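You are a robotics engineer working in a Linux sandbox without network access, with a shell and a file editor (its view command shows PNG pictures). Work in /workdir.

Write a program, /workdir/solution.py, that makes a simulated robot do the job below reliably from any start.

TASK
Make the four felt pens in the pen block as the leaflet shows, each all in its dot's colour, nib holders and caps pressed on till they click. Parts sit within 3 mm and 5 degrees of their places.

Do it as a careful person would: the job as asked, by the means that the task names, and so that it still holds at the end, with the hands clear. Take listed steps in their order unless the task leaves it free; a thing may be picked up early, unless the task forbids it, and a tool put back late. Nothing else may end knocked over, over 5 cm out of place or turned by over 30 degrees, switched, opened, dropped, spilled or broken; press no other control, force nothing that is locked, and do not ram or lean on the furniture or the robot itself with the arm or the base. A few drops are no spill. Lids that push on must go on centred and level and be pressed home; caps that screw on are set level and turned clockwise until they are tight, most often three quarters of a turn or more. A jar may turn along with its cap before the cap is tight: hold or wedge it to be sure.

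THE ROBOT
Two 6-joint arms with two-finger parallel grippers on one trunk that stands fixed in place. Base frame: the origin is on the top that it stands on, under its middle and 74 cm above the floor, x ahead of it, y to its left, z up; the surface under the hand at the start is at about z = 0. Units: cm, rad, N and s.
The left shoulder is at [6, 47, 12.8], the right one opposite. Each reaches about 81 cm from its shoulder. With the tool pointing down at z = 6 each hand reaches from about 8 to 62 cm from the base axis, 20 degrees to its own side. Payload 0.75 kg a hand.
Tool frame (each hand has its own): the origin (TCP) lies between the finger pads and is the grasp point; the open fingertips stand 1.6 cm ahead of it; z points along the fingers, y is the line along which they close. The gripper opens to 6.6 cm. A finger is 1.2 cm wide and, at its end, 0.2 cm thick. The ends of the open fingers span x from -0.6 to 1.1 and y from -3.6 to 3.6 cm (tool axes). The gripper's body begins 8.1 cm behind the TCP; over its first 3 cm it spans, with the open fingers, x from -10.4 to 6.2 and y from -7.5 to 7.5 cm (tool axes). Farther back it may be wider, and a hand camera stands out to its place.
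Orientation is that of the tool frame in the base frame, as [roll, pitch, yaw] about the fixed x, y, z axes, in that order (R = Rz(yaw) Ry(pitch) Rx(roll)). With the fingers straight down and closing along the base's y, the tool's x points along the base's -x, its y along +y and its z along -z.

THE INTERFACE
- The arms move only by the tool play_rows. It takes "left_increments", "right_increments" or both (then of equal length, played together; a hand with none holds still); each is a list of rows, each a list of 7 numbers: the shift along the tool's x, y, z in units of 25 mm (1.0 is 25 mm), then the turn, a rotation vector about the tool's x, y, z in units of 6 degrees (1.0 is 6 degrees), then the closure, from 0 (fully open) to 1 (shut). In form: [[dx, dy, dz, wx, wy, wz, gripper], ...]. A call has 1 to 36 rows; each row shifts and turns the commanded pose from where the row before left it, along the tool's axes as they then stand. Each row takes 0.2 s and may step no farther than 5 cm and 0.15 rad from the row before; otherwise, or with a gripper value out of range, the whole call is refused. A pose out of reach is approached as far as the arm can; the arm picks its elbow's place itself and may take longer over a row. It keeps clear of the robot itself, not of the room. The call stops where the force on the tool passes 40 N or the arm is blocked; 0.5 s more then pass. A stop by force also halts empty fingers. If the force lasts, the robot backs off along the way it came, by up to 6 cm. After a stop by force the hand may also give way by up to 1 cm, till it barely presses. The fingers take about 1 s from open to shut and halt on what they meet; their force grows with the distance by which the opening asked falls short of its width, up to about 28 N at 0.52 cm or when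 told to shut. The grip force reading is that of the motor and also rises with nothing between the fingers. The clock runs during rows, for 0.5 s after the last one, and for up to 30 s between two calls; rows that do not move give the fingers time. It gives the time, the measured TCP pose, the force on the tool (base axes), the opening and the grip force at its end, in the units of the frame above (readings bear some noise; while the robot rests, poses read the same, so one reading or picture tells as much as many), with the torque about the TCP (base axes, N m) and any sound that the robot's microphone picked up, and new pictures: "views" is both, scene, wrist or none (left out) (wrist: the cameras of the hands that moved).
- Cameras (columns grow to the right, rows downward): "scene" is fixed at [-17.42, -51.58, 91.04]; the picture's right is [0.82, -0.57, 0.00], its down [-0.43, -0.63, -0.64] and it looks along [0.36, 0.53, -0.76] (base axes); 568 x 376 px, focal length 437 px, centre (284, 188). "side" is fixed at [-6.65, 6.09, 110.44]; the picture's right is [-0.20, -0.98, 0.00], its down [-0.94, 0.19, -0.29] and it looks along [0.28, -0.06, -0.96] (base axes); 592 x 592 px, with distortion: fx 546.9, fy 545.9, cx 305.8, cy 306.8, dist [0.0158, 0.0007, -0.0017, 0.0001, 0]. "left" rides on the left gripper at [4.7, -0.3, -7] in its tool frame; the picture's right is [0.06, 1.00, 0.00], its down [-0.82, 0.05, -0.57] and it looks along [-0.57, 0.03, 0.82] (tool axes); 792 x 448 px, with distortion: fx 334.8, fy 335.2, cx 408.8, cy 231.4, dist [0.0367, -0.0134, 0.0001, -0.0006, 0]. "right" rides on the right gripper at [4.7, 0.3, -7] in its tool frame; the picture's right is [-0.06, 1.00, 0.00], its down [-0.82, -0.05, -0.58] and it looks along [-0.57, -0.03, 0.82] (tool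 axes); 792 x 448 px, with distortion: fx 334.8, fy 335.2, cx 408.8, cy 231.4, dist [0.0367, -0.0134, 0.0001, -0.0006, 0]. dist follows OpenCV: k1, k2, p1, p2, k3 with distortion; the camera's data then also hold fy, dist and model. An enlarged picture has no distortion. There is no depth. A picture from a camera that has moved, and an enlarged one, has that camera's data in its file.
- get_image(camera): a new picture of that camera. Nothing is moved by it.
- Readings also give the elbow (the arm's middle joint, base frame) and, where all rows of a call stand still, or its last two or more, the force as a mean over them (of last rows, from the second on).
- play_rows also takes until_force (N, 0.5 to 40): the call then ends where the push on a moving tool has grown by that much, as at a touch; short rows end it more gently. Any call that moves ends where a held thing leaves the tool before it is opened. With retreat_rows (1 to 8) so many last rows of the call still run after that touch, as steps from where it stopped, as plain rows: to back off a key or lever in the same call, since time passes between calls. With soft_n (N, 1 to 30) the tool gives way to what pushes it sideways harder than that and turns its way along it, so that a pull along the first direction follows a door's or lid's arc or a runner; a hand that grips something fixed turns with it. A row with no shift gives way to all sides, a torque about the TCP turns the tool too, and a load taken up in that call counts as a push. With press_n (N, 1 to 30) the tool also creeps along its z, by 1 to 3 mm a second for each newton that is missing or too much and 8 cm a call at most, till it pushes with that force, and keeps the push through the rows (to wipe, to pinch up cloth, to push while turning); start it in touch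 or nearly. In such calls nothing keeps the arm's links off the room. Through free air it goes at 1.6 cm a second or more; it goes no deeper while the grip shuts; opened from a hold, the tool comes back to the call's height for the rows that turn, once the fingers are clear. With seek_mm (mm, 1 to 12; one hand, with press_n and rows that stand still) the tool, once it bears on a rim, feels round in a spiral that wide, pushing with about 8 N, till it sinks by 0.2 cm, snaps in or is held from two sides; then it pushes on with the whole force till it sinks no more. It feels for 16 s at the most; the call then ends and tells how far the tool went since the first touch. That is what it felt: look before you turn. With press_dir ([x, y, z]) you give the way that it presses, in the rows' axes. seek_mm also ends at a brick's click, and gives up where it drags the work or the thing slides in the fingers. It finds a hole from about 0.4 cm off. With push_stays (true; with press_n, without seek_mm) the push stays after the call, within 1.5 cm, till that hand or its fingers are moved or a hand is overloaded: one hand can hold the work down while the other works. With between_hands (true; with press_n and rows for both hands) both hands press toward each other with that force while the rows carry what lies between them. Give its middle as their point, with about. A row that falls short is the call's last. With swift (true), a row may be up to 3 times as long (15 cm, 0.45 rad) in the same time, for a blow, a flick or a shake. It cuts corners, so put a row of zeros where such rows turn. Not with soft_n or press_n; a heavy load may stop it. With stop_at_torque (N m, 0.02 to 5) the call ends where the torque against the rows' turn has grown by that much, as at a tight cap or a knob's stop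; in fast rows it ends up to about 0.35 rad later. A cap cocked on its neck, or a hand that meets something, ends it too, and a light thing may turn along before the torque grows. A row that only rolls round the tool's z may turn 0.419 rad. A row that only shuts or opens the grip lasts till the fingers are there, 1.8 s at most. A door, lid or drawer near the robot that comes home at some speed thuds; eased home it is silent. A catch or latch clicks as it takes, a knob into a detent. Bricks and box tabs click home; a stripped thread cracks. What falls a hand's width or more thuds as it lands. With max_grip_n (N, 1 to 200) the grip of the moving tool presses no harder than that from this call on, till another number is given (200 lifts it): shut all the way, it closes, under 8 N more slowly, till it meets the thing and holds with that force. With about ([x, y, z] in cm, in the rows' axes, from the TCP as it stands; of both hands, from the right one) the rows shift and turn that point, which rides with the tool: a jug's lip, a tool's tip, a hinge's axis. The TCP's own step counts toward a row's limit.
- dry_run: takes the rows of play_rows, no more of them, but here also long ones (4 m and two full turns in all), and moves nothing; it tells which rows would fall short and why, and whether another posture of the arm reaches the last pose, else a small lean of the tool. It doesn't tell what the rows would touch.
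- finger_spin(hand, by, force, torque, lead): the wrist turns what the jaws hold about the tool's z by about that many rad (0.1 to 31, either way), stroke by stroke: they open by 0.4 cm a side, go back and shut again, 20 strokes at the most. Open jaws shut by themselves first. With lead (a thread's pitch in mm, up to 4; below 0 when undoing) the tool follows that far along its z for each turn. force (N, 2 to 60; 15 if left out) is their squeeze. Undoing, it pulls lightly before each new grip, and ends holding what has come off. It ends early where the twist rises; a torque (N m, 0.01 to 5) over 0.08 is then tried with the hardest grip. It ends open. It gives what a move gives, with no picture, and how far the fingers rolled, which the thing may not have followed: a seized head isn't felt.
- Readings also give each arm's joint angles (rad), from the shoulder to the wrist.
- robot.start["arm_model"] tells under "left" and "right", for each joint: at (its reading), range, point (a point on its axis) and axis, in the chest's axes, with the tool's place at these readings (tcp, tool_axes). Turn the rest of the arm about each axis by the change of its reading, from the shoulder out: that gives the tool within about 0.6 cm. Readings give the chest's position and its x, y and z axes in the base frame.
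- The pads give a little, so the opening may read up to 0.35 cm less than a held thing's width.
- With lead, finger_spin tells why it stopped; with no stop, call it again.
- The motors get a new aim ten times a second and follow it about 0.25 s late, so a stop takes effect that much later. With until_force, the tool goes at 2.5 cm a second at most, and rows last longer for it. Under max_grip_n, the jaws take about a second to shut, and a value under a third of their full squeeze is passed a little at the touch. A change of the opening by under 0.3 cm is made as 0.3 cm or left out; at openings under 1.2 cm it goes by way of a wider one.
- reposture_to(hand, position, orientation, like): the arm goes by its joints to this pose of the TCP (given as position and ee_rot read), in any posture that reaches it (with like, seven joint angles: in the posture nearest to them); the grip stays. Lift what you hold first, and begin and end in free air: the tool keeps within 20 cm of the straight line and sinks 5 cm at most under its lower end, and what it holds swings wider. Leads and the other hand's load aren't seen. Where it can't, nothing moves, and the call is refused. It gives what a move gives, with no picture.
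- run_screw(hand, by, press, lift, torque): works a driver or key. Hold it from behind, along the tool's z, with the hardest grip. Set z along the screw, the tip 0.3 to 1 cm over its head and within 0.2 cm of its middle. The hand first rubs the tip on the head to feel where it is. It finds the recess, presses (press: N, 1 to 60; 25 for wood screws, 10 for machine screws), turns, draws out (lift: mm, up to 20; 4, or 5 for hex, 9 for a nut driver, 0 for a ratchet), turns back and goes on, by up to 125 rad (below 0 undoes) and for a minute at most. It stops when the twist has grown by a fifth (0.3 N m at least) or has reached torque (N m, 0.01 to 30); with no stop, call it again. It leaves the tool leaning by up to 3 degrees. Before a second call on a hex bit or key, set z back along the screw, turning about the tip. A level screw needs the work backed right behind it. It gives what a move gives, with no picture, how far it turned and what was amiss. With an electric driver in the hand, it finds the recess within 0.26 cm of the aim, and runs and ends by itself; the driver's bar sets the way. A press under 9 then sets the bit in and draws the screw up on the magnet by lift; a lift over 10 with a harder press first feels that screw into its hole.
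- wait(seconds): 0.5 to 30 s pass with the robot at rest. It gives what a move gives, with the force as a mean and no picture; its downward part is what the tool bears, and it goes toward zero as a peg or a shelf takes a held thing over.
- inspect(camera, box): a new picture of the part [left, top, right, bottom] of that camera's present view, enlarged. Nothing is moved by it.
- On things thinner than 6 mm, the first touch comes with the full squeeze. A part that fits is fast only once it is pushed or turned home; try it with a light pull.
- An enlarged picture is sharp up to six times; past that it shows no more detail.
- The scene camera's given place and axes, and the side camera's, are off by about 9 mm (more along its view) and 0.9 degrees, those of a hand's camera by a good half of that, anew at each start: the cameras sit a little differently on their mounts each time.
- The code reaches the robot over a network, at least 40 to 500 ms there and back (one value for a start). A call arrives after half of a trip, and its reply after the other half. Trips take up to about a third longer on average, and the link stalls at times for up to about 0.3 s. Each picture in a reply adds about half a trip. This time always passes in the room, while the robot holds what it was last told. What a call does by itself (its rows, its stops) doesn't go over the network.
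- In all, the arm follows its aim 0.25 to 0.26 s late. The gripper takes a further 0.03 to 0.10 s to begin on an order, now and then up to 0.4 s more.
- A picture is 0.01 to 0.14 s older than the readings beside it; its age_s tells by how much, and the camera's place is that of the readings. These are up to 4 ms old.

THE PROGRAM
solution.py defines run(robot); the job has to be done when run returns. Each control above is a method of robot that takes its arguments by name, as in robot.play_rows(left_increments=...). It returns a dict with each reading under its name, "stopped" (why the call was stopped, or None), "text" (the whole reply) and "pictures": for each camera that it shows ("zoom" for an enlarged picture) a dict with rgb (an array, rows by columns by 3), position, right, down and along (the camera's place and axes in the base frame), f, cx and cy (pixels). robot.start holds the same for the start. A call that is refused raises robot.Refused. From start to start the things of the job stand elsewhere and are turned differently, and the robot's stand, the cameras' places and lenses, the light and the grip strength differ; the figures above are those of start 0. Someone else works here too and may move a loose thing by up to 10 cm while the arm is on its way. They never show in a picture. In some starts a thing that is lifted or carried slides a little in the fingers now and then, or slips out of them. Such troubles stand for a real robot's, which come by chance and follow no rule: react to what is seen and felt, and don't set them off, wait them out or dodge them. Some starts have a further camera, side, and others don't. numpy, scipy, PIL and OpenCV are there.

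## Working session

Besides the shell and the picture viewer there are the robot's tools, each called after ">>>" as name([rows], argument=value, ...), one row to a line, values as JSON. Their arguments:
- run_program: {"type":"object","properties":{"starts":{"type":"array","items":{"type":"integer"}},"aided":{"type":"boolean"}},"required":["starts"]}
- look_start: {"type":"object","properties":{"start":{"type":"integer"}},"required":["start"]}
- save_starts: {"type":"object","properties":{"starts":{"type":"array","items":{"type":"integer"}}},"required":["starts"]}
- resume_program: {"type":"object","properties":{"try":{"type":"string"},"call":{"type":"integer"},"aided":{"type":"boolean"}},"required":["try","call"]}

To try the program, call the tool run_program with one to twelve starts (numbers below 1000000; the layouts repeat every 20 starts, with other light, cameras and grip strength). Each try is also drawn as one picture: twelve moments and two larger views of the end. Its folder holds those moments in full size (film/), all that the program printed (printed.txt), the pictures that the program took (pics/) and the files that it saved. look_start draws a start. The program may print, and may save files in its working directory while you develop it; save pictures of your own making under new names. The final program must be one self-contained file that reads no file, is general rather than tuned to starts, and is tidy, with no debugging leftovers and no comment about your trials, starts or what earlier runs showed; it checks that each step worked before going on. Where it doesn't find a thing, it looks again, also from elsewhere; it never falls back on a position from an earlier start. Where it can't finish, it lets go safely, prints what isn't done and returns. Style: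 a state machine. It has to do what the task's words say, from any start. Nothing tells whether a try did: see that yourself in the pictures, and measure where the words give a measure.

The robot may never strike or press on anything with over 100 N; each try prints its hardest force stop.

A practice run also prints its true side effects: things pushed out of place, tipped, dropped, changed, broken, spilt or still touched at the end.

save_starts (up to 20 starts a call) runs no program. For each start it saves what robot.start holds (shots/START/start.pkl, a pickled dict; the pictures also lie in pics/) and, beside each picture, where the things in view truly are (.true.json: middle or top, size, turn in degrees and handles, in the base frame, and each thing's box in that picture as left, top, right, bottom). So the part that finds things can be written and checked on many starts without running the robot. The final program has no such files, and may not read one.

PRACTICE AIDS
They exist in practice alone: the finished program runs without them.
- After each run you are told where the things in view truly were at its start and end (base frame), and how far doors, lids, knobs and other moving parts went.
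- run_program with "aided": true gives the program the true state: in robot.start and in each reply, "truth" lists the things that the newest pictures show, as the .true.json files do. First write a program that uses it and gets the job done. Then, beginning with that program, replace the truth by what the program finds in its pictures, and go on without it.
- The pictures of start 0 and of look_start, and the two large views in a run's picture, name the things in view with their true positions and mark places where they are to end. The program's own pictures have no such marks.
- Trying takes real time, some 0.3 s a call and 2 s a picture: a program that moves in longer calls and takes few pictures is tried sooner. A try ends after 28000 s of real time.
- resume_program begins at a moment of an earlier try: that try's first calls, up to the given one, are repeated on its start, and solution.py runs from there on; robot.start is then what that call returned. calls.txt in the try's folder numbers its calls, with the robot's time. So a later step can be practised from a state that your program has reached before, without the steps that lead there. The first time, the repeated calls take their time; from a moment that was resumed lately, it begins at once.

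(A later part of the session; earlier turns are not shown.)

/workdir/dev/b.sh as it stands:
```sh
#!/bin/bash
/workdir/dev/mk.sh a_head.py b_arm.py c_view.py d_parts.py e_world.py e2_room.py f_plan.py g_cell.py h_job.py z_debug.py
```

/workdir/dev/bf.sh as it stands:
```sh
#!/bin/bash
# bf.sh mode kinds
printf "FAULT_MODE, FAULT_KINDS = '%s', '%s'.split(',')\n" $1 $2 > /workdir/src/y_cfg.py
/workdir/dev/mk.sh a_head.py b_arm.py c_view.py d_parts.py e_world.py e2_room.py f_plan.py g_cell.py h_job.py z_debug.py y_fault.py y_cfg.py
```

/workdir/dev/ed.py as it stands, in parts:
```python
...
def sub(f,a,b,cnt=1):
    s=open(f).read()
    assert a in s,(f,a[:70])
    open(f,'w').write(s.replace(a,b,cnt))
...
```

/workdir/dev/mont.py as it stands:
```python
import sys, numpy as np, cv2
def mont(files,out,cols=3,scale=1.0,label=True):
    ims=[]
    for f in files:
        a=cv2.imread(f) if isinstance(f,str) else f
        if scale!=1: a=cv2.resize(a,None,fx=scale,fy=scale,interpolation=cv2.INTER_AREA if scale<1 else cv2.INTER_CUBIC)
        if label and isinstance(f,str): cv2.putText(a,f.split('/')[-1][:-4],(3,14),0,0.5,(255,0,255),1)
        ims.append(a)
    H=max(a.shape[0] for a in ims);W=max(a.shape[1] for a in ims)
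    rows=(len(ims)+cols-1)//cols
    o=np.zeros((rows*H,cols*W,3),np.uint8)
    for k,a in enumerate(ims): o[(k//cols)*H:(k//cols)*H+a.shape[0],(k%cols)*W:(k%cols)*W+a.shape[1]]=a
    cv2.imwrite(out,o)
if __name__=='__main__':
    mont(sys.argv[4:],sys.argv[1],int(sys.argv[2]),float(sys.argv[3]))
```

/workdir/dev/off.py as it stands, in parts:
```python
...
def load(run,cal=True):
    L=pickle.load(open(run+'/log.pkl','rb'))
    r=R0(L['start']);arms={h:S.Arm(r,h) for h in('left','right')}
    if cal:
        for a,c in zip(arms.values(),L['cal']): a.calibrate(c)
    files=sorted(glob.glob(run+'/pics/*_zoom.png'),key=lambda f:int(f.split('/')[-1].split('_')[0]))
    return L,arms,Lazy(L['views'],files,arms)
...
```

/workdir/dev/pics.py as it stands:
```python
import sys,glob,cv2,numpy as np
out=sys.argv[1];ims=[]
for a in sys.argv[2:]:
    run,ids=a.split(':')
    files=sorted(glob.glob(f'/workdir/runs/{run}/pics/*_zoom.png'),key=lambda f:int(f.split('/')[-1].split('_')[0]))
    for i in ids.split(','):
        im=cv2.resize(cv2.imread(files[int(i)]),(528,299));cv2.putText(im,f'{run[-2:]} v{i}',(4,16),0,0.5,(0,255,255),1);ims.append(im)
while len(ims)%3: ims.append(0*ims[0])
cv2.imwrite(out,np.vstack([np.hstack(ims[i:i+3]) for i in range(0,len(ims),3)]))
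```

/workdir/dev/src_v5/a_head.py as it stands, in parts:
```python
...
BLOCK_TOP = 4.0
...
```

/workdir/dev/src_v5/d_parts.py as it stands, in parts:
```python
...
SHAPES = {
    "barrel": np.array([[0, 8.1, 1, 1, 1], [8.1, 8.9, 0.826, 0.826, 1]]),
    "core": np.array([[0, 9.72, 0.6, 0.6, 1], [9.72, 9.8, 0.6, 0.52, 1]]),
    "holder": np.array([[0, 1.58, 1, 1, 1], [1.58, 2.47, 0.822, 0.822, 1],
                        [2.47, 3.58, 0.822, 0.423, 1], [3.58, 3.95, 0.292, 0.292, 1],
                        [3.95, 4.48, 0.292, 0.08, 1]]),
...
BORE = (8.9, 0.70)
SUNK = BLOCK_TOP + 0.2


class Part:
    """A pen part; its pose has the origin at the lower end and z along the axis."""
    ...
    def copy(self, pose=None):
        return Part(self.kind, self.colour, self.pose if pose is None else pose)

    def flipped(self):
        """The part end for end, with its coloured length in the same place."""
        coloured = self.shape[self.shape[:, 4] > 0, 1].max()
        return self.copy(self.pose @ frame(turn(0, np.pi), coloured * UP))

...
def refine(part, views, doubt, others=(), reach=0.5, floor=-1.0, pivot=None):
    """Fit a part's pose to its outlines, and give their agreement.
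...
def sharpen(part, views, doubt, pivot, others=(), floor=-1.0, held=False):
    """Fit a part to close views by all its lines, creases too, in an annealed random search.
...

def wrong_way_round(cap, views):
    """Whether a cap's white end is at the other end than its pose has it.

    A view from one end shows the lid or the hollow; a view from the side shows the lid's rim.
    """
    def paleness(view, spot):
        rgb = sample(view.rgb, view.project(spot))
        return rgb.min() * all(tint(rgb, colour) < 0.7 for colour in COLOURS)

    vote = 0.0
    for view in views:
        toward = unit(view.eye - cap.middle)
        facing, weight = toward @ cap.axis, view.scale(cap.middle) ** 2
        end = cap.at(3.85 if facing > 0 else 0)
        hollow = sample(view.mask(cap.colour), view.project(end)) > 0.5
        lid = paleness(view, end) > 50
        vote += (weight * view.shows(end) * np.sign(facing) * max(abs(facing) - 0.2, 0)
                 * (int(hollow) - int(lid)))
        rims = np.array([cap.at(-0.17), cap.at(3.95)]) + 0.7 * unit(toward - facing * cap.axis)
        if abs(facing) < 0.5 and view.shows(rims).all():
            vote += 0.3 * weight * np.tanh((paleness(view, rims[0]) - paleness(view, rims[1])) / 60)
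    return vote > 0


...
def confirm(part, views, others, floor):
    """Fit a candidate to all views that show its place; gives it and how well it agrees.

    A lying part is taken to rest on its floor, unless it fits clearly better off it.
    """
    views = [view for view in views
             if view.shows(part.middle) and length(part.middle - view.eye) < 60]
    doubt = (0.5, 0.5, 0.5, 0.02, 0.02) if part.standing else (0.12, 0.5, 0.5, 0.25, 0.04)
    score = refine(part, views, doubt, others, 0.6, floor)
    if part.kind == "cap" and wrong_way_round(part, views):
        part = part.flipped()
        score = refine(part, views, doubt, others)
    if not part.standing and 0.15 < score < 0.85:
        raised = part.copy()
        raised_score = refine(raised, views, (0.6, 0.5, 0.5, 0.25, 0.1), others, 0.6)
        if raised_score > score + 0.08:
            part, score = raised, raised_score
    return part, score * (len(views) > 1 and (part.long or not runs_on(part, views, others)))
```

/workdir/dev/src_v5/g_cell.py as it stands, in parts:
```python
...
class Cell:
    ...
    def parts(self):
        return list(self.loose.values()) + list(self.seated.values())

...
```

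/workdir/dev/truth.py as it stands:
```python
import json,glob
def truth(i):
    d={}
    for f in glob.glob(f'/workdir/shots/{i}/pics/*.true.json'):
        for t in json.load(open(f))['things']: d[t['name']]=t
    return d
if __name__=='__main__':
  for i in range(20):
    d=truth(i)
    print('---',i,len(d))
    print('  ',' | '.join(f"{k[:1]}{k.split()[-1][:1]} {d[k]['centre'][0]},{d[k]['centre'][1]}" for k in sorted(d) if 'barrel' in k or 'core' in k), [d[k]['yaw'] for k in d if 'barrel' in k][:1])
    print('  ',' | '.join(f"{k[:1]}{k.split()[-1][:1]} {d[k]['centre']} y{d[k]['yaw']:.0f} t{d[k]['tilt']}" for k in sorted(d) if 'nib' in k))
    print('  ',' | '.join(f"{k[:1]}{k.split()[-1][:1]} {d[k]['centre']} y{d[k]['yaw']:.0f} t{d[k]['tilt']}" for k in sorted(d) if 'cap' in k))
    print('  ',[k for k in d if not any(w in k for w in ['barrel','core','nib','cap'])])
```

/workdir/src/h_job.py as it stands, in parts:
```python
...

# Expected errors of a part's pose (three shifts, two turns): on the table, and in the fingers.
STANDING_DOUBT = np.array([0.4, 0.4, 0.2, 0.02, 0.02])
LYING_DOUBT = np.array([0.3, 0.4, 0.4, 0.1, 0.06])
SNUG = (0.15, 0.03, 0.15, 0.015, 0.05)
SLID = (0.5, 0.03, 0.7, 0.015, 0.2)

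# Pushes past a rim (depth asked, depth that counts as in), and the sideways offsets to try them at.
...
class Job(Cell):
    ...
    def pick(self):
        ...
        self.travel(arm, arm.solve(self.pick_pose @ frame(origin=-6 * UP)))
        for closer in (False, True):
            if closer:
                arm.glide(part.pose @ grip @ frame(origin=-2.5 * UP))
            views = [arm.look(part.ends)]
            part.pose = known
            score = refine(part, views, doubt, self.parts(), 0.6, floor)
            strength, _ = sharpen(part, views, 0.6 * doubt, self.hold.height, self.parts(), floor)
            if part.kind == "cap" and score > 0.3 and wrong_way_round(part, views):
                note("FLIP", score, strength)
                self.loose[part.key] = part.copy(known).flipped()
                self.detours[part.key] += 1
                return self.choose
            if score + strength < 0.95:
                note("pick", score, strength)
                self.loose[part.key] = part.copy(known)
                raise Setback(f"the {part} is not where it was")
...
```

```bash
cd /workdir/dev; ./b.sh; python3 pics.py /workdir/viz/m1.png 024_start44:82,83,84,85,86,87 024_start44:46,47,48; sed -n '/v45 DROP/,/v50/p' ../runs/024_start44/notes.txt | cut -c1-140; cat > t50.py <<'E'
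from off import *
np.set_printoptions(precision=2,suppress=True,linewidth=200)
cases=[('024_start41',39,'blue'),('024_start41',40,'blue'),('024_start45',55,'yellow'),('024_start45',56,'yellow'),('024_start45',65,'yellow'),('024_start45',66,'yellow')]
old=S.SHAPES['barrel']
def shape(h,r): return np.array([[0,h,r,1,1],[h,8.1,1,1,1],[8.1,8.9,.826,.826,1]])
for run,i,c in cases:
    L,arms,V=load('/workdir/runs/'+run);v=V[i]
    pose=[p[2] for p in v.meta['parts'] if p[:2]==('barrel',c)][0]
    out=[]
    for sh in (old,shape(.15,.85),shape(.2,.8),shape(.2,.85),shape(.25,.85),shape(.3,.85),shape(.3,.8)):
        S.SHAPES['barrel']=sh;row=[]
        for flip in (0,1):
            p=S.Part('barrel',c,pose);p=p.flipped() if flip else p
            sc=S.refine(p,[v],S.LYING_DOUBT,[],0.6,0);st,n=S.sharpen(p,[v],0.6*S.LYING_DOUBT,4.5,[],0)
            row+=[sc,st]
        out.append(np.array(row))
    print(run,i,*out)
E
python3 t50.py
```

```text
2186 ../solution.py
v45 DROP [35.01 11.46 10.04]
v45 SETBACK injected drop
v45 == recover red barrel cpu 37 
v45 lookouts [0.00 2.00 0.00] 0.92 [ 2.77 -1.15  0.00] 0.84
v46 held 0.65 4 [ 0.08  0.03 -1.67  0.00  0.03]
v46 lookouts [0.00 2.00 0.00] 0.92 [-2.77 -1.15  0.00] 0.84
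v47 held 0.63 1 [-0.01 -0.00  0.01 -0.00  0.00]
v48 held 0.66 1 [ 0.01  0.01 -0.00  0.00  0.00]
v48 hole 3 [ 0.01  0.02 -0.04]
v49 held 0.61 1 [-0.01 -0.00  0.03 -0.00 -0.00]
v49 poke 3.00 [-0.04  0.02  0.50] [-0.02 -0.04 -0.79] 1.40
v49 seat 0.00 [ 0.06 -0.06 -0.05] 7.50
v50 check 0.78 [ 0.03 -0.08 -0.09] [-0.01  0.02  1.00]
024_start41 39 [0.89 0.52 0.96 0.63] [0.89 0.53 0.96 0.64] [0.89 0.53 0.97 0.61] [0.89 0.53 0.98 0.66] [0.91 0.53 0.98 0.64] [0.91 0.54 0.98 0.62] [0.91 0.53 0.98 0.59]
024_start41 40 [0.95 0.53 0.97 0.65] [0.94 0.53 0.98 0.63] [0.94 0.53 0.98 0.61] [0.94 0.53 1.00 0.66] [0.94 0.53 1.00 0.64] [0.95 0.53 0.99 0.62] [0.95 0.53 1.00 0.60]
024_start45 55 [0.96 0.59 0.99 0.71] [0.96 0.59 0.99 0.71] [0.95 0.58 0.99 0.65] [0.95 0.58 0.99 0.72] [0.95 0.58 0.99 0.71] [0.95 0.58 0.99 0.68] [0.95 0.58 0.99 0.66]
024_start45 56 [0.95 0.56 1.00 0.72] [0.94 0.57 1.00 0.70] [0.94 0.57 1.00 0.65] [0.94 0.57 1.00 0.73] [0.94 0.57 1.00 0.72] [0.94 0.57 1.00 0.68] [0.94 0.57 1.00 0.66]
024_start45 65 [0.89 0.58 0.98 0.66] [0.90 0.59 1.00 0.66] [0.90 0.59 1.00 0.67] [0.90 0.57 1.00 0.67] [0.87 0.59 1.00 0.66] [0.87 0.58 1.00 0.66] [0.91 0.60 1.00 0.65]
024_start45 66 [0.81 0.54 1.00 0.66] [0.81 0.55 1.00 0.67] [0.80 0.58 0.98 0.67] [0.80 0.54 1.00 0.67] [0.83 0.54 1.00 0.65] [0.83 0.55 1.00 0.64] [0.84 0.55 0.96 0.64]
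```

View /workdir/viz/m1.png

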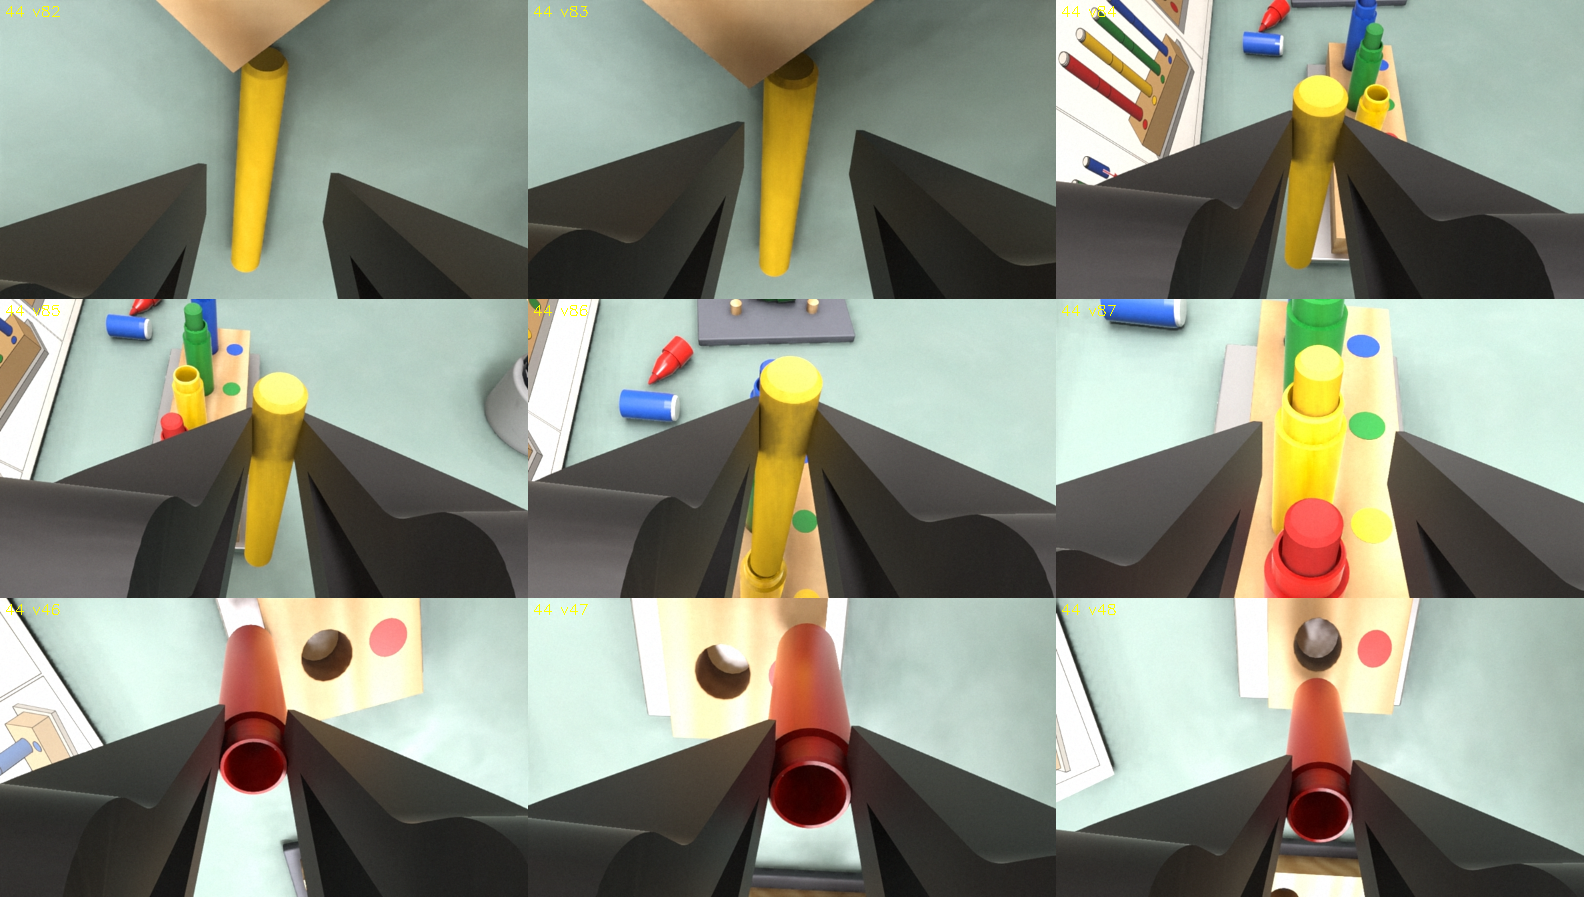

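```bash
cd /workdir/dev; python3 - <<'E'
from ed import *
sub('d_parts.py','''def wrong_way_round(cap, views):
    """Whether a cap's white end is at the other end than its pose has it.
''','''def wrong_way_round(part, views, others):
    """Whether a cap or a lying barrel is end for end; their outlines alone hardly tell."""
    if part.kind == "cap":
        return lid_at_foot(part, views)
    if part.kind != "barrel" or part.standing:
        return False
    posed, flipped = (refine(barrel, views, LYING_DOUBT, others, 0.6)
                      + sharpen(barrel, views, 0.6 * LYING_DOUBT, part.height / 2, others)[0]
                      for barrel in (part.copy(), part.flipped()))
    return flipped > posed + 0.03


def lid_at_foot(cap, views):
    """Whether a cap's white end is at the other end than its pose has it.
''')
sub('d_parts.py','if part.kind == "cap" and wrong_way_round(part, views):','if part.kind == "cap" and lid_at_foot(part, views):')
sub('h_job.py','if part.kind == "cap" and score > 0.3 and wrong_way_round(part, views):','if score > 0.3 and wrong_way_round(part, views, self.parts()):')
blk='''# Expected errors of a part's pose (three shifts, two turns): on the table, and in the fingers.
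STANDING_DOUBT = np.array([0.4, 0.4, 0.2, 0.02, 0.02])
LYING_DOUBT = np.array([0.3, 0.4, 0.4, 0.1, 0.06])
SNUG = (0.15, 0.03, 0.15, 0.015, 0.05)
SLID = (0.5, 0.03, 0.7, 0.015, 0.2)
'''
sub('h_job.py',blk+'\n','')
sub('d_parts.py','SUNK = BLOCK_TOP + 0.2\n','SUNK = BLOCK_TOP + 0.2\n\n'+blk)
E
./bf.sh drop barrel,core,holder,cap
```

```text
2240 ../solution.py
```

>>> run_program(starts=[41,45,42,43,46,47])

```text
start 41: the program ran to its end; ended at 1429 s after 706 calls; force stops 0; side effects: none; picture: runs/025_start41/film.png
truly, at the start (base frame, cm): red pen barrel middle [30.7, 30.0, 5.3], turned -86.0 degrees; red ink core middle [23.3, 34.5, 5.7], turned -86.0 degrees; yellow pen barrel middle [29.9, 40.0, 5.3], turned -86.0 degrees; yellow ink core middle [24.1, 24.5, 5.7], turned -86.0 degrees; green pen barrel middle [31.0, 25.1, 5.3], turned -86.0 degrees; green ink core middle [22.9, 39.5, 5.7], turned -86.0 degrees; blue pen barrel middle [30.3, 35.0, 5.3], turned -86.0 degrees; blue ink core middle [23.7, 29.5, 5.7], turned -86.0 degrees; red nib holder middle [25.7, -20.6, 0.8], turned -68.0 degrees; red jumbo cap middle [29.1, -23.3, 1.8], turned -90.0 degrees; yellow nib holder middle [24.8, -30.1, 3.1], turned -91.0 degrees; yellow jumbo cap middle [31.8, -35.2, 2.8], turned -91.0 degrees; green nib holder middle [24.8, -35.1, 3.1], turned -91.0 degrees; green jumbo cap middle [31.5, -27.2, 1.8], turned 39.0 degrees; blue nib holder middle [36.2, -44.7, 0.8], turned 16.0 degrees; blue jumbo cap middle [27.7, -42.9, 1.8], turned 111.0 degrees
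truly, at the end (base frame, cm): red pen barrel middle [27.4, 6.7, 5.5], turned 16.0 degrees; red ink core middle [27.4, 6.8, 6.3], turned 106.0 degrees; yellow pen barrel middle [27.4, 1.9, 5.5], turned 3.0 degrees; yellow ink core middle [18.1, 3.7, 1.1], turned -73.0 degrees; green pen barrel middle [27.4, -2.9, 5.5], turned 65.0 degrees; green ink core middle [27.4, -2.9, 6.3], turned -26.0 degrees; blue pen barrel middle [27.4, -7.6, 5.5], turned 134.0 degrees; blue ink core middle [27.3, -7.6, 6.3], turned 102.0 degrees; red nib holder middle [27.4, 6.7, 11.3], turned -11.0 degrees; red jumbo cap middle [27.4, 6.7, 12.6], turned -19.0 degrees; yellow nib holder middle [24.8, -30.1, 3.1], turned -91.0 degrees; yellow jumbo cap middle [31.8, -35.2, 2.8], turned -91.0 degrees; green nib holder middle [27.4, -2.9, 11.3], turned 15.0 degrees; green jumbo cap middle [27.4, -2.9, 12.7], turned -104.0 degrees; blue nib holder middle [27.4, -7.6, 11.2], turned -34.0 degrees; blue jumbo cap middle [27.4, -7.6, 12.6], turned -44.0 degrees
Setback: injected drop.
Setback: injected drop.
Setback: the yellow core is out of reach.
Setback: the yellow core is out of reach.
Setback: the yellow core is out of reach.
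Setback: the yellow core is out of reach.
Setback: injected drop.
Not done: yellow core, yellow holder, yellow cap

start 45: the program ran to its end; ended at 2020 s after 1113 calls; force stops 0; side effects: none; picture: runs/025_start45/film.png
truly, at the start (base frame, cm): red pen barrel middle [34.5, 18.3, 5.3], turned -90.0 degrees; red ink core middle [27.4, 23.2, 5.7], turned -90.0 degrees; yellow pen barrel middle [34.4, 28.3, 5.3], turned -90.0 degrees; yellow ink core middle [27.5, 13.2, 5.7], turned -90.0 degrees; green pen barrel middle [34.5, 13.3, 5.3], turned -90.0 degrees; green ink core middle [27.4, 28.2, 5.7], turned -90.0 degrees; blue pen barrel middle [34.4, 23.3, 5.3], turned -90.0 degrees; blue ink core middle [27.5, 18.2, 5.7], turned -90.0 degrees; red nib holder middle [33.0, -34.1, 1.6], turned 88.0 degrees; red jumbo cap middle [21.6, -38.7, 1.1], turned -168.0 degrees; yellow nib holder middle [28.2, -42.0, 3.1], turned -101.0 degrees; yellow jumbo cap middle [34.1, -48.3, 2.8], turned -101.0 degrees; green nib holder middle [27.3, -46.9, 3.1], turned -101.0 degrees; green jumbo cap middle [35.1, -43.4, 2.8], turned -101.0 degrees; blue nib holder middle [39.8, -29.8, 0.8], turned -73.0 degrees; blue jumbo cap middle [19.0, -28.0, 1.1], turned 106.0 degrees
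truly, at the end (base frame, cm): red pen barrel middle [32.4, -3.2, 5.5], turned -107.0 degrees; red ink core middle [32.4, -3.2, 6.3], turned 118.0 degrees; yellow pen barrel middle [32.5, -8.0, 5.5], turned -15.0 degrees; yellow ink core middle [32.5, -8.0, 6.3], turned -45.0 degrees; green pen barrel middle [32.4, -12.8, 5.5], turned 130.0 degrees; green ink core middle [32.4, -12.9, 6.3], turned 12.0 degrees; blue pen barrel middle [32.4, -17.7, 5.5], turned 1.0 degrees; blue ink core middle [32.5, -17.7, 6.3], turned -58.0 degrees; red nib holder middle [32.4, -3.2, 11.3], turned -82.0 degrees; red jumbo cap middle [32.4, -3.2, 12.6], turned 112.0 degrees; yellow nib holder middle [32.5, -8.0, 11.3], turned -81.0 degrees; yellow jumbo cap middle [32.5, -8.0, 12.6], turned -142.0 degrees; green nib holder middle [32.4, -12.8, 11.3], turned 150.0 degrees; green jumbo cap middle [32.4, -17.6, 12.6], turned 153.0 degrees; blue nib holder middle [32.4, -17.7, 11.3], turned 34.0 degrees; blue jumbo cap middle [19.0, -28.0, 1.1], turned 106.0 degrees
Setback: injected drop.
Setback: the block's holes are not where they were.
Setback: the block's holes are not where they were.
Setback: injected drop.
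Setback: injected drop.
Setback: injected drop.
Setback: the blue core is not to be seen.
Setback: the blue core is not to be seen.
Setback: the blue core is not to be seen.
Setback: the blue core is not to be seen.
Setback: the green cap is not to be seen.
Setback: the green cap is not to be seen.
Setback: the green cap is not to be seen.
Setback: the green cap is not to be seen.
Not done: blue core, blue holder, green cap, blue cap

start 42: the program ran to its end; ended at 1260 s after 667 calls; force stops 0; side effects: none; picture: runs/025_start42/film.png
truly, at the start (base frame, cm): red pen barrel middle [29.9, 28.5, 5.3], turned -91.0 degrees; red ink core middle [23.0, 33.6, 5.7], turned -91.0 degrees; yellow pen barrel middle [30.0, 38.5, 5.3], turned -91.0 degrees; yellow ink core middle [22.8, 23.6, 5.7], turned -91.0 degrees; green pen barrel middle [29.8, 23.5, 5.3], turned -91.0 degrees; green ink core middle [23.0, 38.6, 5.7], turned -91.0 degrees; blue pen barrel middle [30.0, 33.5, 5.3], turned -91.0 degrees; blue ink core middle [22.9, 28.6, 5.7], turned -91.0 degrees; red nib holder middle [17.0, -20.2, 0.8], turned -5.0 degrees; red jumbo cap middle [40.8, -41.2, 1.1], turned 64.0 degrees; yellow nib holder middle [23.5, -30.5, 3.1], turned -90.0 degrees; yellow jumbo cap middle [30.5, -35.5, 2.8], turned -90.0 degrees; green nib holder middle [26.3, -37.8, 1.6], turned 76.0 degrees; green jumbo cap middle [30.5, -30.5, 2.8], turned -90.0 degrees; blue nib holder middle [30.0, -42.3, 1.6], turned -156.0 degrees; blue jumbo cap middle [37.2, -16.6, 1.1], turned 55.0 degrees
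truly, at the end (base frame, cm): red pen barrel middle [27.4, 6.8, 5.5], turned 20.0 degrees; red ink core middle [27.4, 6.8, 6.3], turned -43.0 degrees; yellow pen barrel middle [27.4, 1.9, 5.5], turned 164.0 degrees; yellow ink core middle [27.4, 1.9, 6.3], turned 129.0 degrees; green pen barrel middle [27.4, -2.9, 5.5], turned 73.0 degrees; green ink core middle [27.4, -2.9, 6.3], turned -27.0 degrees; blue pen barrel middle [27.4, -7.7, 5.5], turned 74.0 degrees; blue ink core middle [27.4, -7.7, 6.3], turned -77.0 degrees; red nib holder middle [27.4, 6.8, 11.3], turned -55.0 degrees; red jumbo cap middle [27.4, 6.8, 12.6], turned -89.0 degrees; yellow nib holder middle [27.4, 1.9, 11.3], turned -176.0 degrees; yellow jumbo cap middle [27.4, 1.9, 12.6], turned -179.0 degrees; green nib holder middle [27.4, -2.9, 11.3], turned -76.0 degrees; green jumbo cap middle [27.4, -2.9, 12.6], turned -155.0 degrees; blue nib holder middle [27.4, -7.7, 11.3], turned -56.0 degrees; blue jumbo cap middle [27.4, -7.7, 12.6], turned -50.0 degrees
Setback: injected drop.
Setback: injected drop.
Setback: injected drop.
Setback: injected drop.
All four pens are made.

start 43: the program ran to its end; ended at 1327 s after 710 calls; force stops 0; side effects: none; picture: runs/025_start43/film.png
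truly, at the start (base frame, cm): red pen barrel middle [29.7, 35.5, 5.3], turned -83.0 degrees; red ink core middle [22.1, 39.6, 5.7], turned -83.0 degrees; yellow pen barrel middle [28.5, 45.4, 5.3], turned -83.0 degrees; yellow ink core middle [23.3, 29.7, 5.7], turned -83.0 degrees; green pen barrel middle [30.3, 30.5, 5.3], turned -83.0 degrees; green ink core middle [21.6, 44.6, 5.7], turned -83.0 degrees; blue pen barrel middle [29.1, 40.5, 5.3], turned -83.0 degrees; blue ink core middle [22.7, 34.7, 5.7], turned -83.0 degrees; red nib holder middle [28.9, -40.3, 0.8], turned -56.0 degrees; red jumbo cap middle [33.7, -10.5, 1.1], turned 155.0 degrees; yellow nib holder middle [23.5, -25.5, 3.1], turned -90.0 degrees; yellow jumbo cap middle [30.5, -30.5, 2.8], turned -90.0 degrees; green nib holder middle [23.5, -30.5, 3.1], turned -90.0 degrees; green jumbo cap middle [27.2, -24.8, 1.9], turned 159.0 degrees; blue nib holder middle [37.8, -17.8, 0.9], turned -135.0 degrees; blue jumbo cap middle [41.1, -36.3, 1.1], turned -17.0 degrees
truly, at the end (base frame, cm): red pen barrel middle [27.4, 11.7, 5.5], turned -64.0 degrees; red ink core middle [27.4, 11.7, 6.3], turned 115.0 degrees; yellow pen barrel middle [27.5, 6.9, 5.5], turned -74.0 degrees; yellow ink core middle [27.4, 6.9, 6.3], turned -44.0 degrees; green pen barrel middle [27.4, 2.2, 5.5], turned 46.0 degrees; green ink core middle [27.4, 2.2, 6.3], turned -74.0 degrees; blue pen barrel middle [27.4, -2.7, 5.5], turned 127.0 degrees; blue ink core middle [27.4, -2.7, 6.3], turned -23.0 degrees; red nib holder middle [27.4, 11.7, 11.3], turned 85.0 degrees; red jumbo cap middle [27.4, 11.7, 12.6], turned 66.0 degrees; yellow nib holder middle [27.5, 6.9, 11.3], turned 116.0 degrees; yellow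 jumbo cap middle [27.5, 6.9, 12.6], turned 161.0 degrees; green nib holder middle [27.4, 2.2, 11.3], turned 160.0 degrees; green jumbo cap middle [27.4, 2.2, 12.6], turned -75.0 degrees; blue nib holder middle [27.4, -2.7, 11.3], turned 66.0 degrees; blue jumbo cap middle [27.4, -2.7, 12.6], turned -97.0 degrees
Setback: injected drop.
Setback: injected drop.
Setback: injected drop.
Setback: injected drop.
All four pens are made.

start 46: the program ran to its end; ended at 1630 s after 723 calls; force stops 0; side effects: none; picture: runs/025_start46/film.png
truly, at the start (base frame, cm): red pen barrel middle [28.5, 29.4, 5.3], turned -92.0 degrees; red ink core middle [21.7, 34.7, 5.7], turned -92.0 degrees; yellow pen barrel middle [28.9, 39.4, 5.3], turned -92.0 degrees; yellow ink core middle [21.3, 24.7, 5.7], turned -92.0 degrees; green pen barrel middle [28.3, 24.4, 5.3], turned -92.0 degrees; green ink core middle [21.9, 39.7, 5.7], turned -92.0 degrees; blue pen barrel middle [28.7, 34.4, 5.3], turned -92.0 degrees; blue ink core middle [21.5, 29.7, 5.7], turned -92.0 degrees; red nib holder middle [31.5, -49.5, 0.9], turned 161.0 degrees; red jumbo cap middle [28.8, -14.5, 1.1], turned -55.0 degrees; yellow nib holder middle [23.1, -29.1, 3.1], turned -86.0 degrees; yellow jumbo cap middle [31.5, -31.3, 1.8], turned -18.0 degrees; green nib holder middle [23.4, -34.1, 3.1], turned -86.0 degrees; green jumbo cap middle [32.0, -26.7, 1.8], turned -10.0 degrees; blue nib holder middle [33.8, -40.3, 1.6], turned -157.0 degrees; blue jumbo cap middle [44.3, -23.7, 1.1], turned 80.0 degrees
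truly, at the end (base frame, cm): red pen barrel middle [27.4, 6.7, 5.5], turned 28.0 degrees; red ink core middle [42.7, 19.5, 0.6], turned -7.0 degrees; yellow pen barrel middle [27.4, 1.9, 5.5], turned -5.0 degrees; yellow ink core middle [27.4, 2.0, 6.3], turned 140.0 degrees; green pen barrel middle [27.4, -2.9, 5.5], turned 111.0 degrees; green ink core middle [27.5, -2.8, 6.3], turned -35.0 degrees; blue pen barrel middle [27.4, -7.6, 5.5], turned 175.0 degrees; blue ink core middle [27.4, -7.6, 6.3], turned -5.0 degrees; red nib holder middle [31.5, -49.5, 0.9], turned 161.0 degrees; red jumbo cap middle [28.3, -13.8, 1.1], turned -16.0 degrees; yellow nib holder middle [27.4, 1.9, 11.3], turned 113.0 degrees; yellow jumbo cap middle [27.4, 1.9, 12.6], turned -110.0 degrees; green nib holder middle [27.4, -2.9, 11.3], turned -97.0 degrees; green jumbo cap middle [27.4, -2.9, 12.6], turned -10.0 degrees; blue nib holder middle [27.4, -7.7, 11.3], turned -25.0 degrees; blue jumbo cap middle [27.4, -7.7, 12.6], turned -54.0 degrees
Setback: injected drop.
Setback: injected drop.
Setback: the red core is out of reach.
Setback: the red core is out of reach.
Setback: the red core is out of reach.
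Setback: the red core is out of reach.
Setback: injected drop.
Setback: injected drop.
Not done: red core, red holder, red cap

start 47: the program ran to its end; ended at 2025 s after 1041 calls; force stops 0; side effects: none; picture: runs/025_start47/film.png
truly, at the start (base frame, cm): red pen barrel middle [35.2, 34.9, 5.3], turned -93.0 degrees; red ink core middle [28.5, 40.3, 5.7], turned -93.0 degrees; yellow pen barrel middle [35.8, 44.9, 5.3], turned -93.0 degrees; yellow ink core middle [28.0, 30.3, 5.7], turned -93.0 degrees; green pen barrel middle [35.0, 29.9, 5.3], turned -93.0 degrees; green ink core middle [28.8, 45.3, 5.7], turned -93.0 degrees; blue pen barrel middle [35.5, 39.9, 5.3], turned -93.0 degrees; blue ink core middle [28.2, 35.3, 5.7], turned -93.0 degrees; red nib holder middle [45.1, -41.1, 0.9], turned -88.0 degrees; red jumbo cap middle [24.4, -35.1, 1.8], turned 84.0 degrees; yellow nib holder middle [29.6, -29.1, 1.6], turned -119.0 degrees; yellow jumbo cap middle [34.7, -31.7, 2.8], turned -83.0 degrees; green nib holder middle [27.8, -32.6, 3.1], turned -83.0 degrees; green jumbo cap middle [34.1, -26.7, 2.8], turned -83.0 degrees; blue nib holder middle [33.8, -42.1, 1.0], turned -26.0 degrees; blue jumbo cap middle [28.4, -14.5, 1.1], turned 3.0 degrees
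truly, at the end (base frame, cm): red pen barrel middle [32.4, 11.7, 5.5], turned -4.0 degrees; red ink core middle [32.4, 11.8, 6.3], turned -28.0 degrees; yellow pen barrel middle [32.4, 6.9, 5.5], turned -11.0 degrees; yellow ink core middle [32.3, 6.8, 6.3], turned 1.0 degrees; green pen barrel middle [32.4, 2.2, 5.5], turned 165.0 degrees; green ink core middle [32.3, 2.1, 6.3], turned -159.0 degrees; blue pen barrel middle [32.4, -2.7, 5.5], turned 107.0 degrees; blue ink core middle [32.4, -2.6, 6.3], turned -163.0 degrees; red nib holder middle [32.4, 11.7, 11.3], turned 64.0 degrees; red jumbo cap middle [32.4, 11.7, 12.6], turned -49.0 degrees; yellow nib holder middle [32.4, 6.9, 11.3], turned 105.0 degrees; yellow jumbo cap middle [32.4, 6.9, 12.6], turned 177.0 degrees; green nib holder middle [32.4, 2.2, 11.3], turned 147.0 degrees; green jumbo cap middle [32.4, 2.2, 12.6], turned 136.0 degrees; blue nib holder middle [32.4, -2.7, 11.3], turned -33.0 degrees; blue jumbo cap middle [32.4, -2.7, 12.6], turned -60.0 degrees
Setback: injected drop.
Setback: injected drop.
Setback: the blue core is not in the fingers.
Setback: the blue core is not in the fingers.
Setback: the blue core is not in the fingers.
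Setback: the blue core is not in the fingers.
Setback: the blue core is not in the fingers.
Setback: the blue core is not in the fingers.
Setback: injected drop.
Setback: the red holder is not where it was.
Setback: injected drop.
All four pens are made.
```

```bash
cd /workdir; for s in 41 46 47 45; do echo "=== $s"; grep -E "DROP|SETBACK|== pick.*(core|barrel)|== put|== lay|closer|FLIP|ways \[.*inf" runs/025_start$s/notes.txt | cut -c1-130 | head -34; done; sed -n '/DROP/,$p' runs/025_start47/notes.txt | grep -A5 "== pick blue core" | grep -E "pick|settled" | cut -c1-120
```

```text
=== 41
v25 == pick blue barrel cpu 28 left lean 15 roll 0 h 7.0
v27 DROP [33.57 30.34 21.08]
v27 SETBACK injected drop
v41 closer blue barrel [36.64 30.13  1.10] True
v41 == pick blue barrel cpu 36 left lean 55 roll 3 h 7.0
v47 == pick green barrel cpu 42 left lean 0 roll 0 h 7.0
v53 == pick yellow barrel cpu 46 left lean 0 roll 0 h 7.0
v59 == pick red barrel cpu 49 left lean 0 roll 0 h 7.0
v65 == pick blue core cpu 52 left lean 25 roll 0 h 8.9
v71 == pick green core cpu 55 left lean 15 roll 0 h 8.9
v77 == pick yellow core cpu 58 left lean 0 roll 0 h 8.9
v79 DROP [26.65  6.13 18.45]
v79 SETBACK injected drop
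v90 ways [inf, 1.3]
v90 == pick red core cpu 64 left lean 0 roll 0 h 8.9
v96 ways [inf, inf]
v96 SETBACK the yellow core is out of reach
v107 ways [inf, inf]
v107 SETBACK the yellow core is out of reach
v118 ways [inf, inf]
v118 SETBACK the yellow core is out of reach
v129 ways [inf, inf]
v129 SETBACK the yellow core is out of reach
v142 DROP [ 26.34 -32.28  11.99]
v142 SETBACK injected drop
v166 ways [inf, 7.8]
v168 == lay_down green holder cpu 113 
=== 46
v25 == pick blue barrel cpu 32 left lean 15 roll 0 h 7.0
v27 DROP [31.02 28.13 20.12]
v27 SETBACK injected drop
v38 == pick green barrel cpu 38 left lean 0 roll 0 h 7.0
v44 ways [inf, 1.2]
v44 == pick yellow barrel cpu 41 left lean 0 roll 0 h 7.0
v50 ways [inf, 1.2]
v50 == pick red barrel cpu 44 left lean 0 roll 0 h 7.0
v56 ways [inf, 11.5]
v56 == pick blue barrel cpu 60 left lean 90 roll 0 h 7.0
v58 == lay_down blue barrel cpu 62 
v59 == pick blue barrel cpu 63 right lean 55 roll 3 h 7.0
v65 == pick blue core cpu 67 left lean 25 roll 0 h 8.0
v71 == pick green core cpu 70 left lean 15 roll 0 h 8.9
v77 == pick yellow core cpu 73 left lean 0 roll 0 h 8.9
v83 == pick red core cpu 76 left lean 15 roll 0 h 8.9
v85 DROP [29.37 18.21 15.47]
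v85 SETBACK injected drop
v96 ways [inf, inf]
v96 SETBACK the red core is out of reach
v107 ways [inf, inf]
v107 SETBACK the red core is out of reach
v118 ways [inf, inf]
v118 SETBACK the red core is out of reach
v129 ways [inf, inf]
v129 SETBACK the red core is out of reach
v154 DROP [ 33.50 -10.08  18.76]
v154 SETBACK injected drop
v167 == lay_down blue holder cpu 130 
v182 DROP [ 33.86 -11.14  15.43]
v182 SETBACK injected drop
=== 47
v25 == pick blue barrel cpu 25 left lean 15 roll 0 h 7.0
v31 == pick green barrel cpu 28 left lean 0 roll 0 h 7.0
v33 DROP [37.65 23.12 14.33]
v33 SETBACK injected drop
v44 == pick green barrel cpu 33 left lean 65 roll 3 h 6.0
v51 == pick yellow barrel cpu 38 left lean 0 roll 0 h 7.0
v57 == pick red barrel cpu 41 left lean 0 roll 0 h 7.0
v63 == pick blue core cpu 44 left lean 15 roll 0 h 8.9
v65 DROP [36.59  9.84 26.22]
v65 SETBACK injected drop
v76 == pick green core cpu 51 left lean 15 roll 0 h 8.9
v82 == pick yellow core cpu 54 left lean 0 roll 0 h 8.9
v88 == pick red core cpu 57 left lean 0 roll 0 h 8.9
v94 ways [12.7, inf]
v94 == pick blue core cpu 61 left lean 65 roll 3 h 8.9
v96 SETBACK the blue core is not in the fingers
v110 closer blue core [45.33  5.53  0.93] True
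v110 ways [10.9, inf]
v110 == pick blue core cpu 69 left lean 55 roll 3 h 8.0
v112 SETBACK the blue core is not in the fingers
v126 closer blue core [45.37  5.54  0.68] True
v126 ways [12.4, inf]
v126 == pick blue core cpu 78 right lean 78 roll 3 h 8.9
v128 SETBACK the blue core is not in the fingers
v142 closer blue core [45.21  5.58  0.97] True
v142 ways [14.6, inf]
v142 == pick blue core cpu 87 left lean 65 roll 3 h 8.9
v144 SETBACK the blue core is not in the fingers
v158 closer blue core [45.28  5.55  0.86] True
v158 ways [12.7, inf]
v158 == pick blue core cpu 95 left lean 55 roll 3 h 8.0
v160 SETBACK the blue core is not in the fingers
v174 closer blue core [45.18  5.55  1.04] True
v174 ways [16.3, inf]
=== 45
v25 == pick blue barrel cpu 31 left lean 45 roll 0 h 7.0
v31 == pick green barrel cpu 35 left lean 35 roll 0 h 7.0
v37 == pick yellow barrel cpu 38 left lean 25 roll 0 h 7.0
v39 DROP [35.05 26.86 22.05]
v39 SETBACK injected drop
v50 == pick red barrel cpu 45 left lean 15 roll 0 h 7.0
v56 == pick yellow barrel cpu 51 left lean 65 roll 3 h 7.0
v60 SETBACK the block's holes are not where they were
v62 SETBACK the block's holes are not where they were
v62 == lay_down yellow barrel cpu 56 
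v63 == pick yellow barrel cpu 59 left lean 45 roll 0 h 7.0
v75 == pick blue core cpu 67 right lean 65 roll 3 h 8.9
v82 == pick green core cpu 71 left lean 35 roll 0 h 8.0
v88 == pick yellow core cpu 74 left lean 25 roll 0 h 8.9
v90 DROP [27.61 12.67 18.35]
v90 SETBACK injected drop
v101 == pick red core cpu 80 left lean 15 roll 0 h 8.9
v107 ways [10.1, inf]
v107 == pick yellow core cpu 83 right lean 55 roll 3 h 8.9
v133 DROP [ 38.95 -24.05  13.43]
v133 SETBACK injected drop
v164 DROP [ 32.09 -18.43  20.27]
v164 SETBACK injected drop
v178 closer green cap [ 41.08 -13.81   0.88] False
v181 closer green cap [ 33.33 -14.49   2.67] False
v193 SETBACK the blue core is not to be seen
v207 closer green cap [ 40.99 -13.63   1.04] False
v219 SETBACK the blue core is not to be seen
v233 closer green cap [ 33.79 -14.90   6.26] False
v237 closer green cap [ 29.09 -12.26   1.06] False
v248 SETBACK the blue core is not to be seen
v262 closer green cap [ 41.00 -13.69   1.04] False
v274 SETBACK the blue core is not to be seen
v297 SETBACK the green cap is not to be seen
v63 == pick blue core cpu 44 left lean 15 roll 0 h 8.9
v65 pick 1.00 0.81 [ 0.06 -0.00  0.10] [-0.01 -0.00  1.00]
v65 settled [ 0.07 -0.03 -0.11] -1.90
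v94 == pick blue core cpu 61 left lean 65 roll 3 h 8.9
v96 pick 0.53 0.69 [-0.28  1.20  0.89] [0.19 0.98 0.09]
v96 settled [ 0.03 -0.02 -0.03] -1.60
v110 == pick blue core cpu 69 left lean 55 roll 3 h 8.0
v112 pick 0.57 0.69 [-0.22  1.31  0.80] [0.19 0.98 0.07]
v112 settled [ 0.12 -0.07  0.03] 2.60
v126 == pick blue core cpu 78 right lean 78 roll 3 h 8.9
v128 pick 0.57 0.67 [-0.40 -0.28  0.67] [-0.28 -0.96  0.08]
v128 settled [ 0.00 -0.12 -0.18] -0.90
v142 == pick blue core cpu 87 left lean 65 roll 3 h 8.9
v144 pick 0.52 0.70 [-0.25  1.13  0.96] [0.19 0.98 0.09]
v144 settled [0.01 0.08 0.06] 1.30
v158 == pick blue core cpu 95 left lean 55 roll 3 h 8.0
v160 pick 0.51 0.69 [-0.18  1.25  0.81] [0.20 0.98 0.07]
v160 settled [ 0.02 -0.04  0.02] -0.80
v174 == pick blue core cpu 102 left lean 65 roll 3 h 8.9
v176 pick 0.51 0.69 [-0.29  1.24  0.99] [0.19 0.98 0.09]
v176 settled [-0.05 -0.01 -0.07] 0.20
v190 == pick blue core cpu 111 right lean 78 roll 3 h 8.9
v192 pick 0.55 0.77 [-0.05  0.18  0.12] [-0.25 -0.97  0.02]
v192 settled [0.07 0.19 0.07] -1.10
```

```bash
cd /workdir/dev; python3 pics.py /workdir/viz/m1.png 025_start47:95,96,108,127,191,192 025_start41:82,83,84 025_start46:88,89 025_start45:59
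```

```text
(no output)
```

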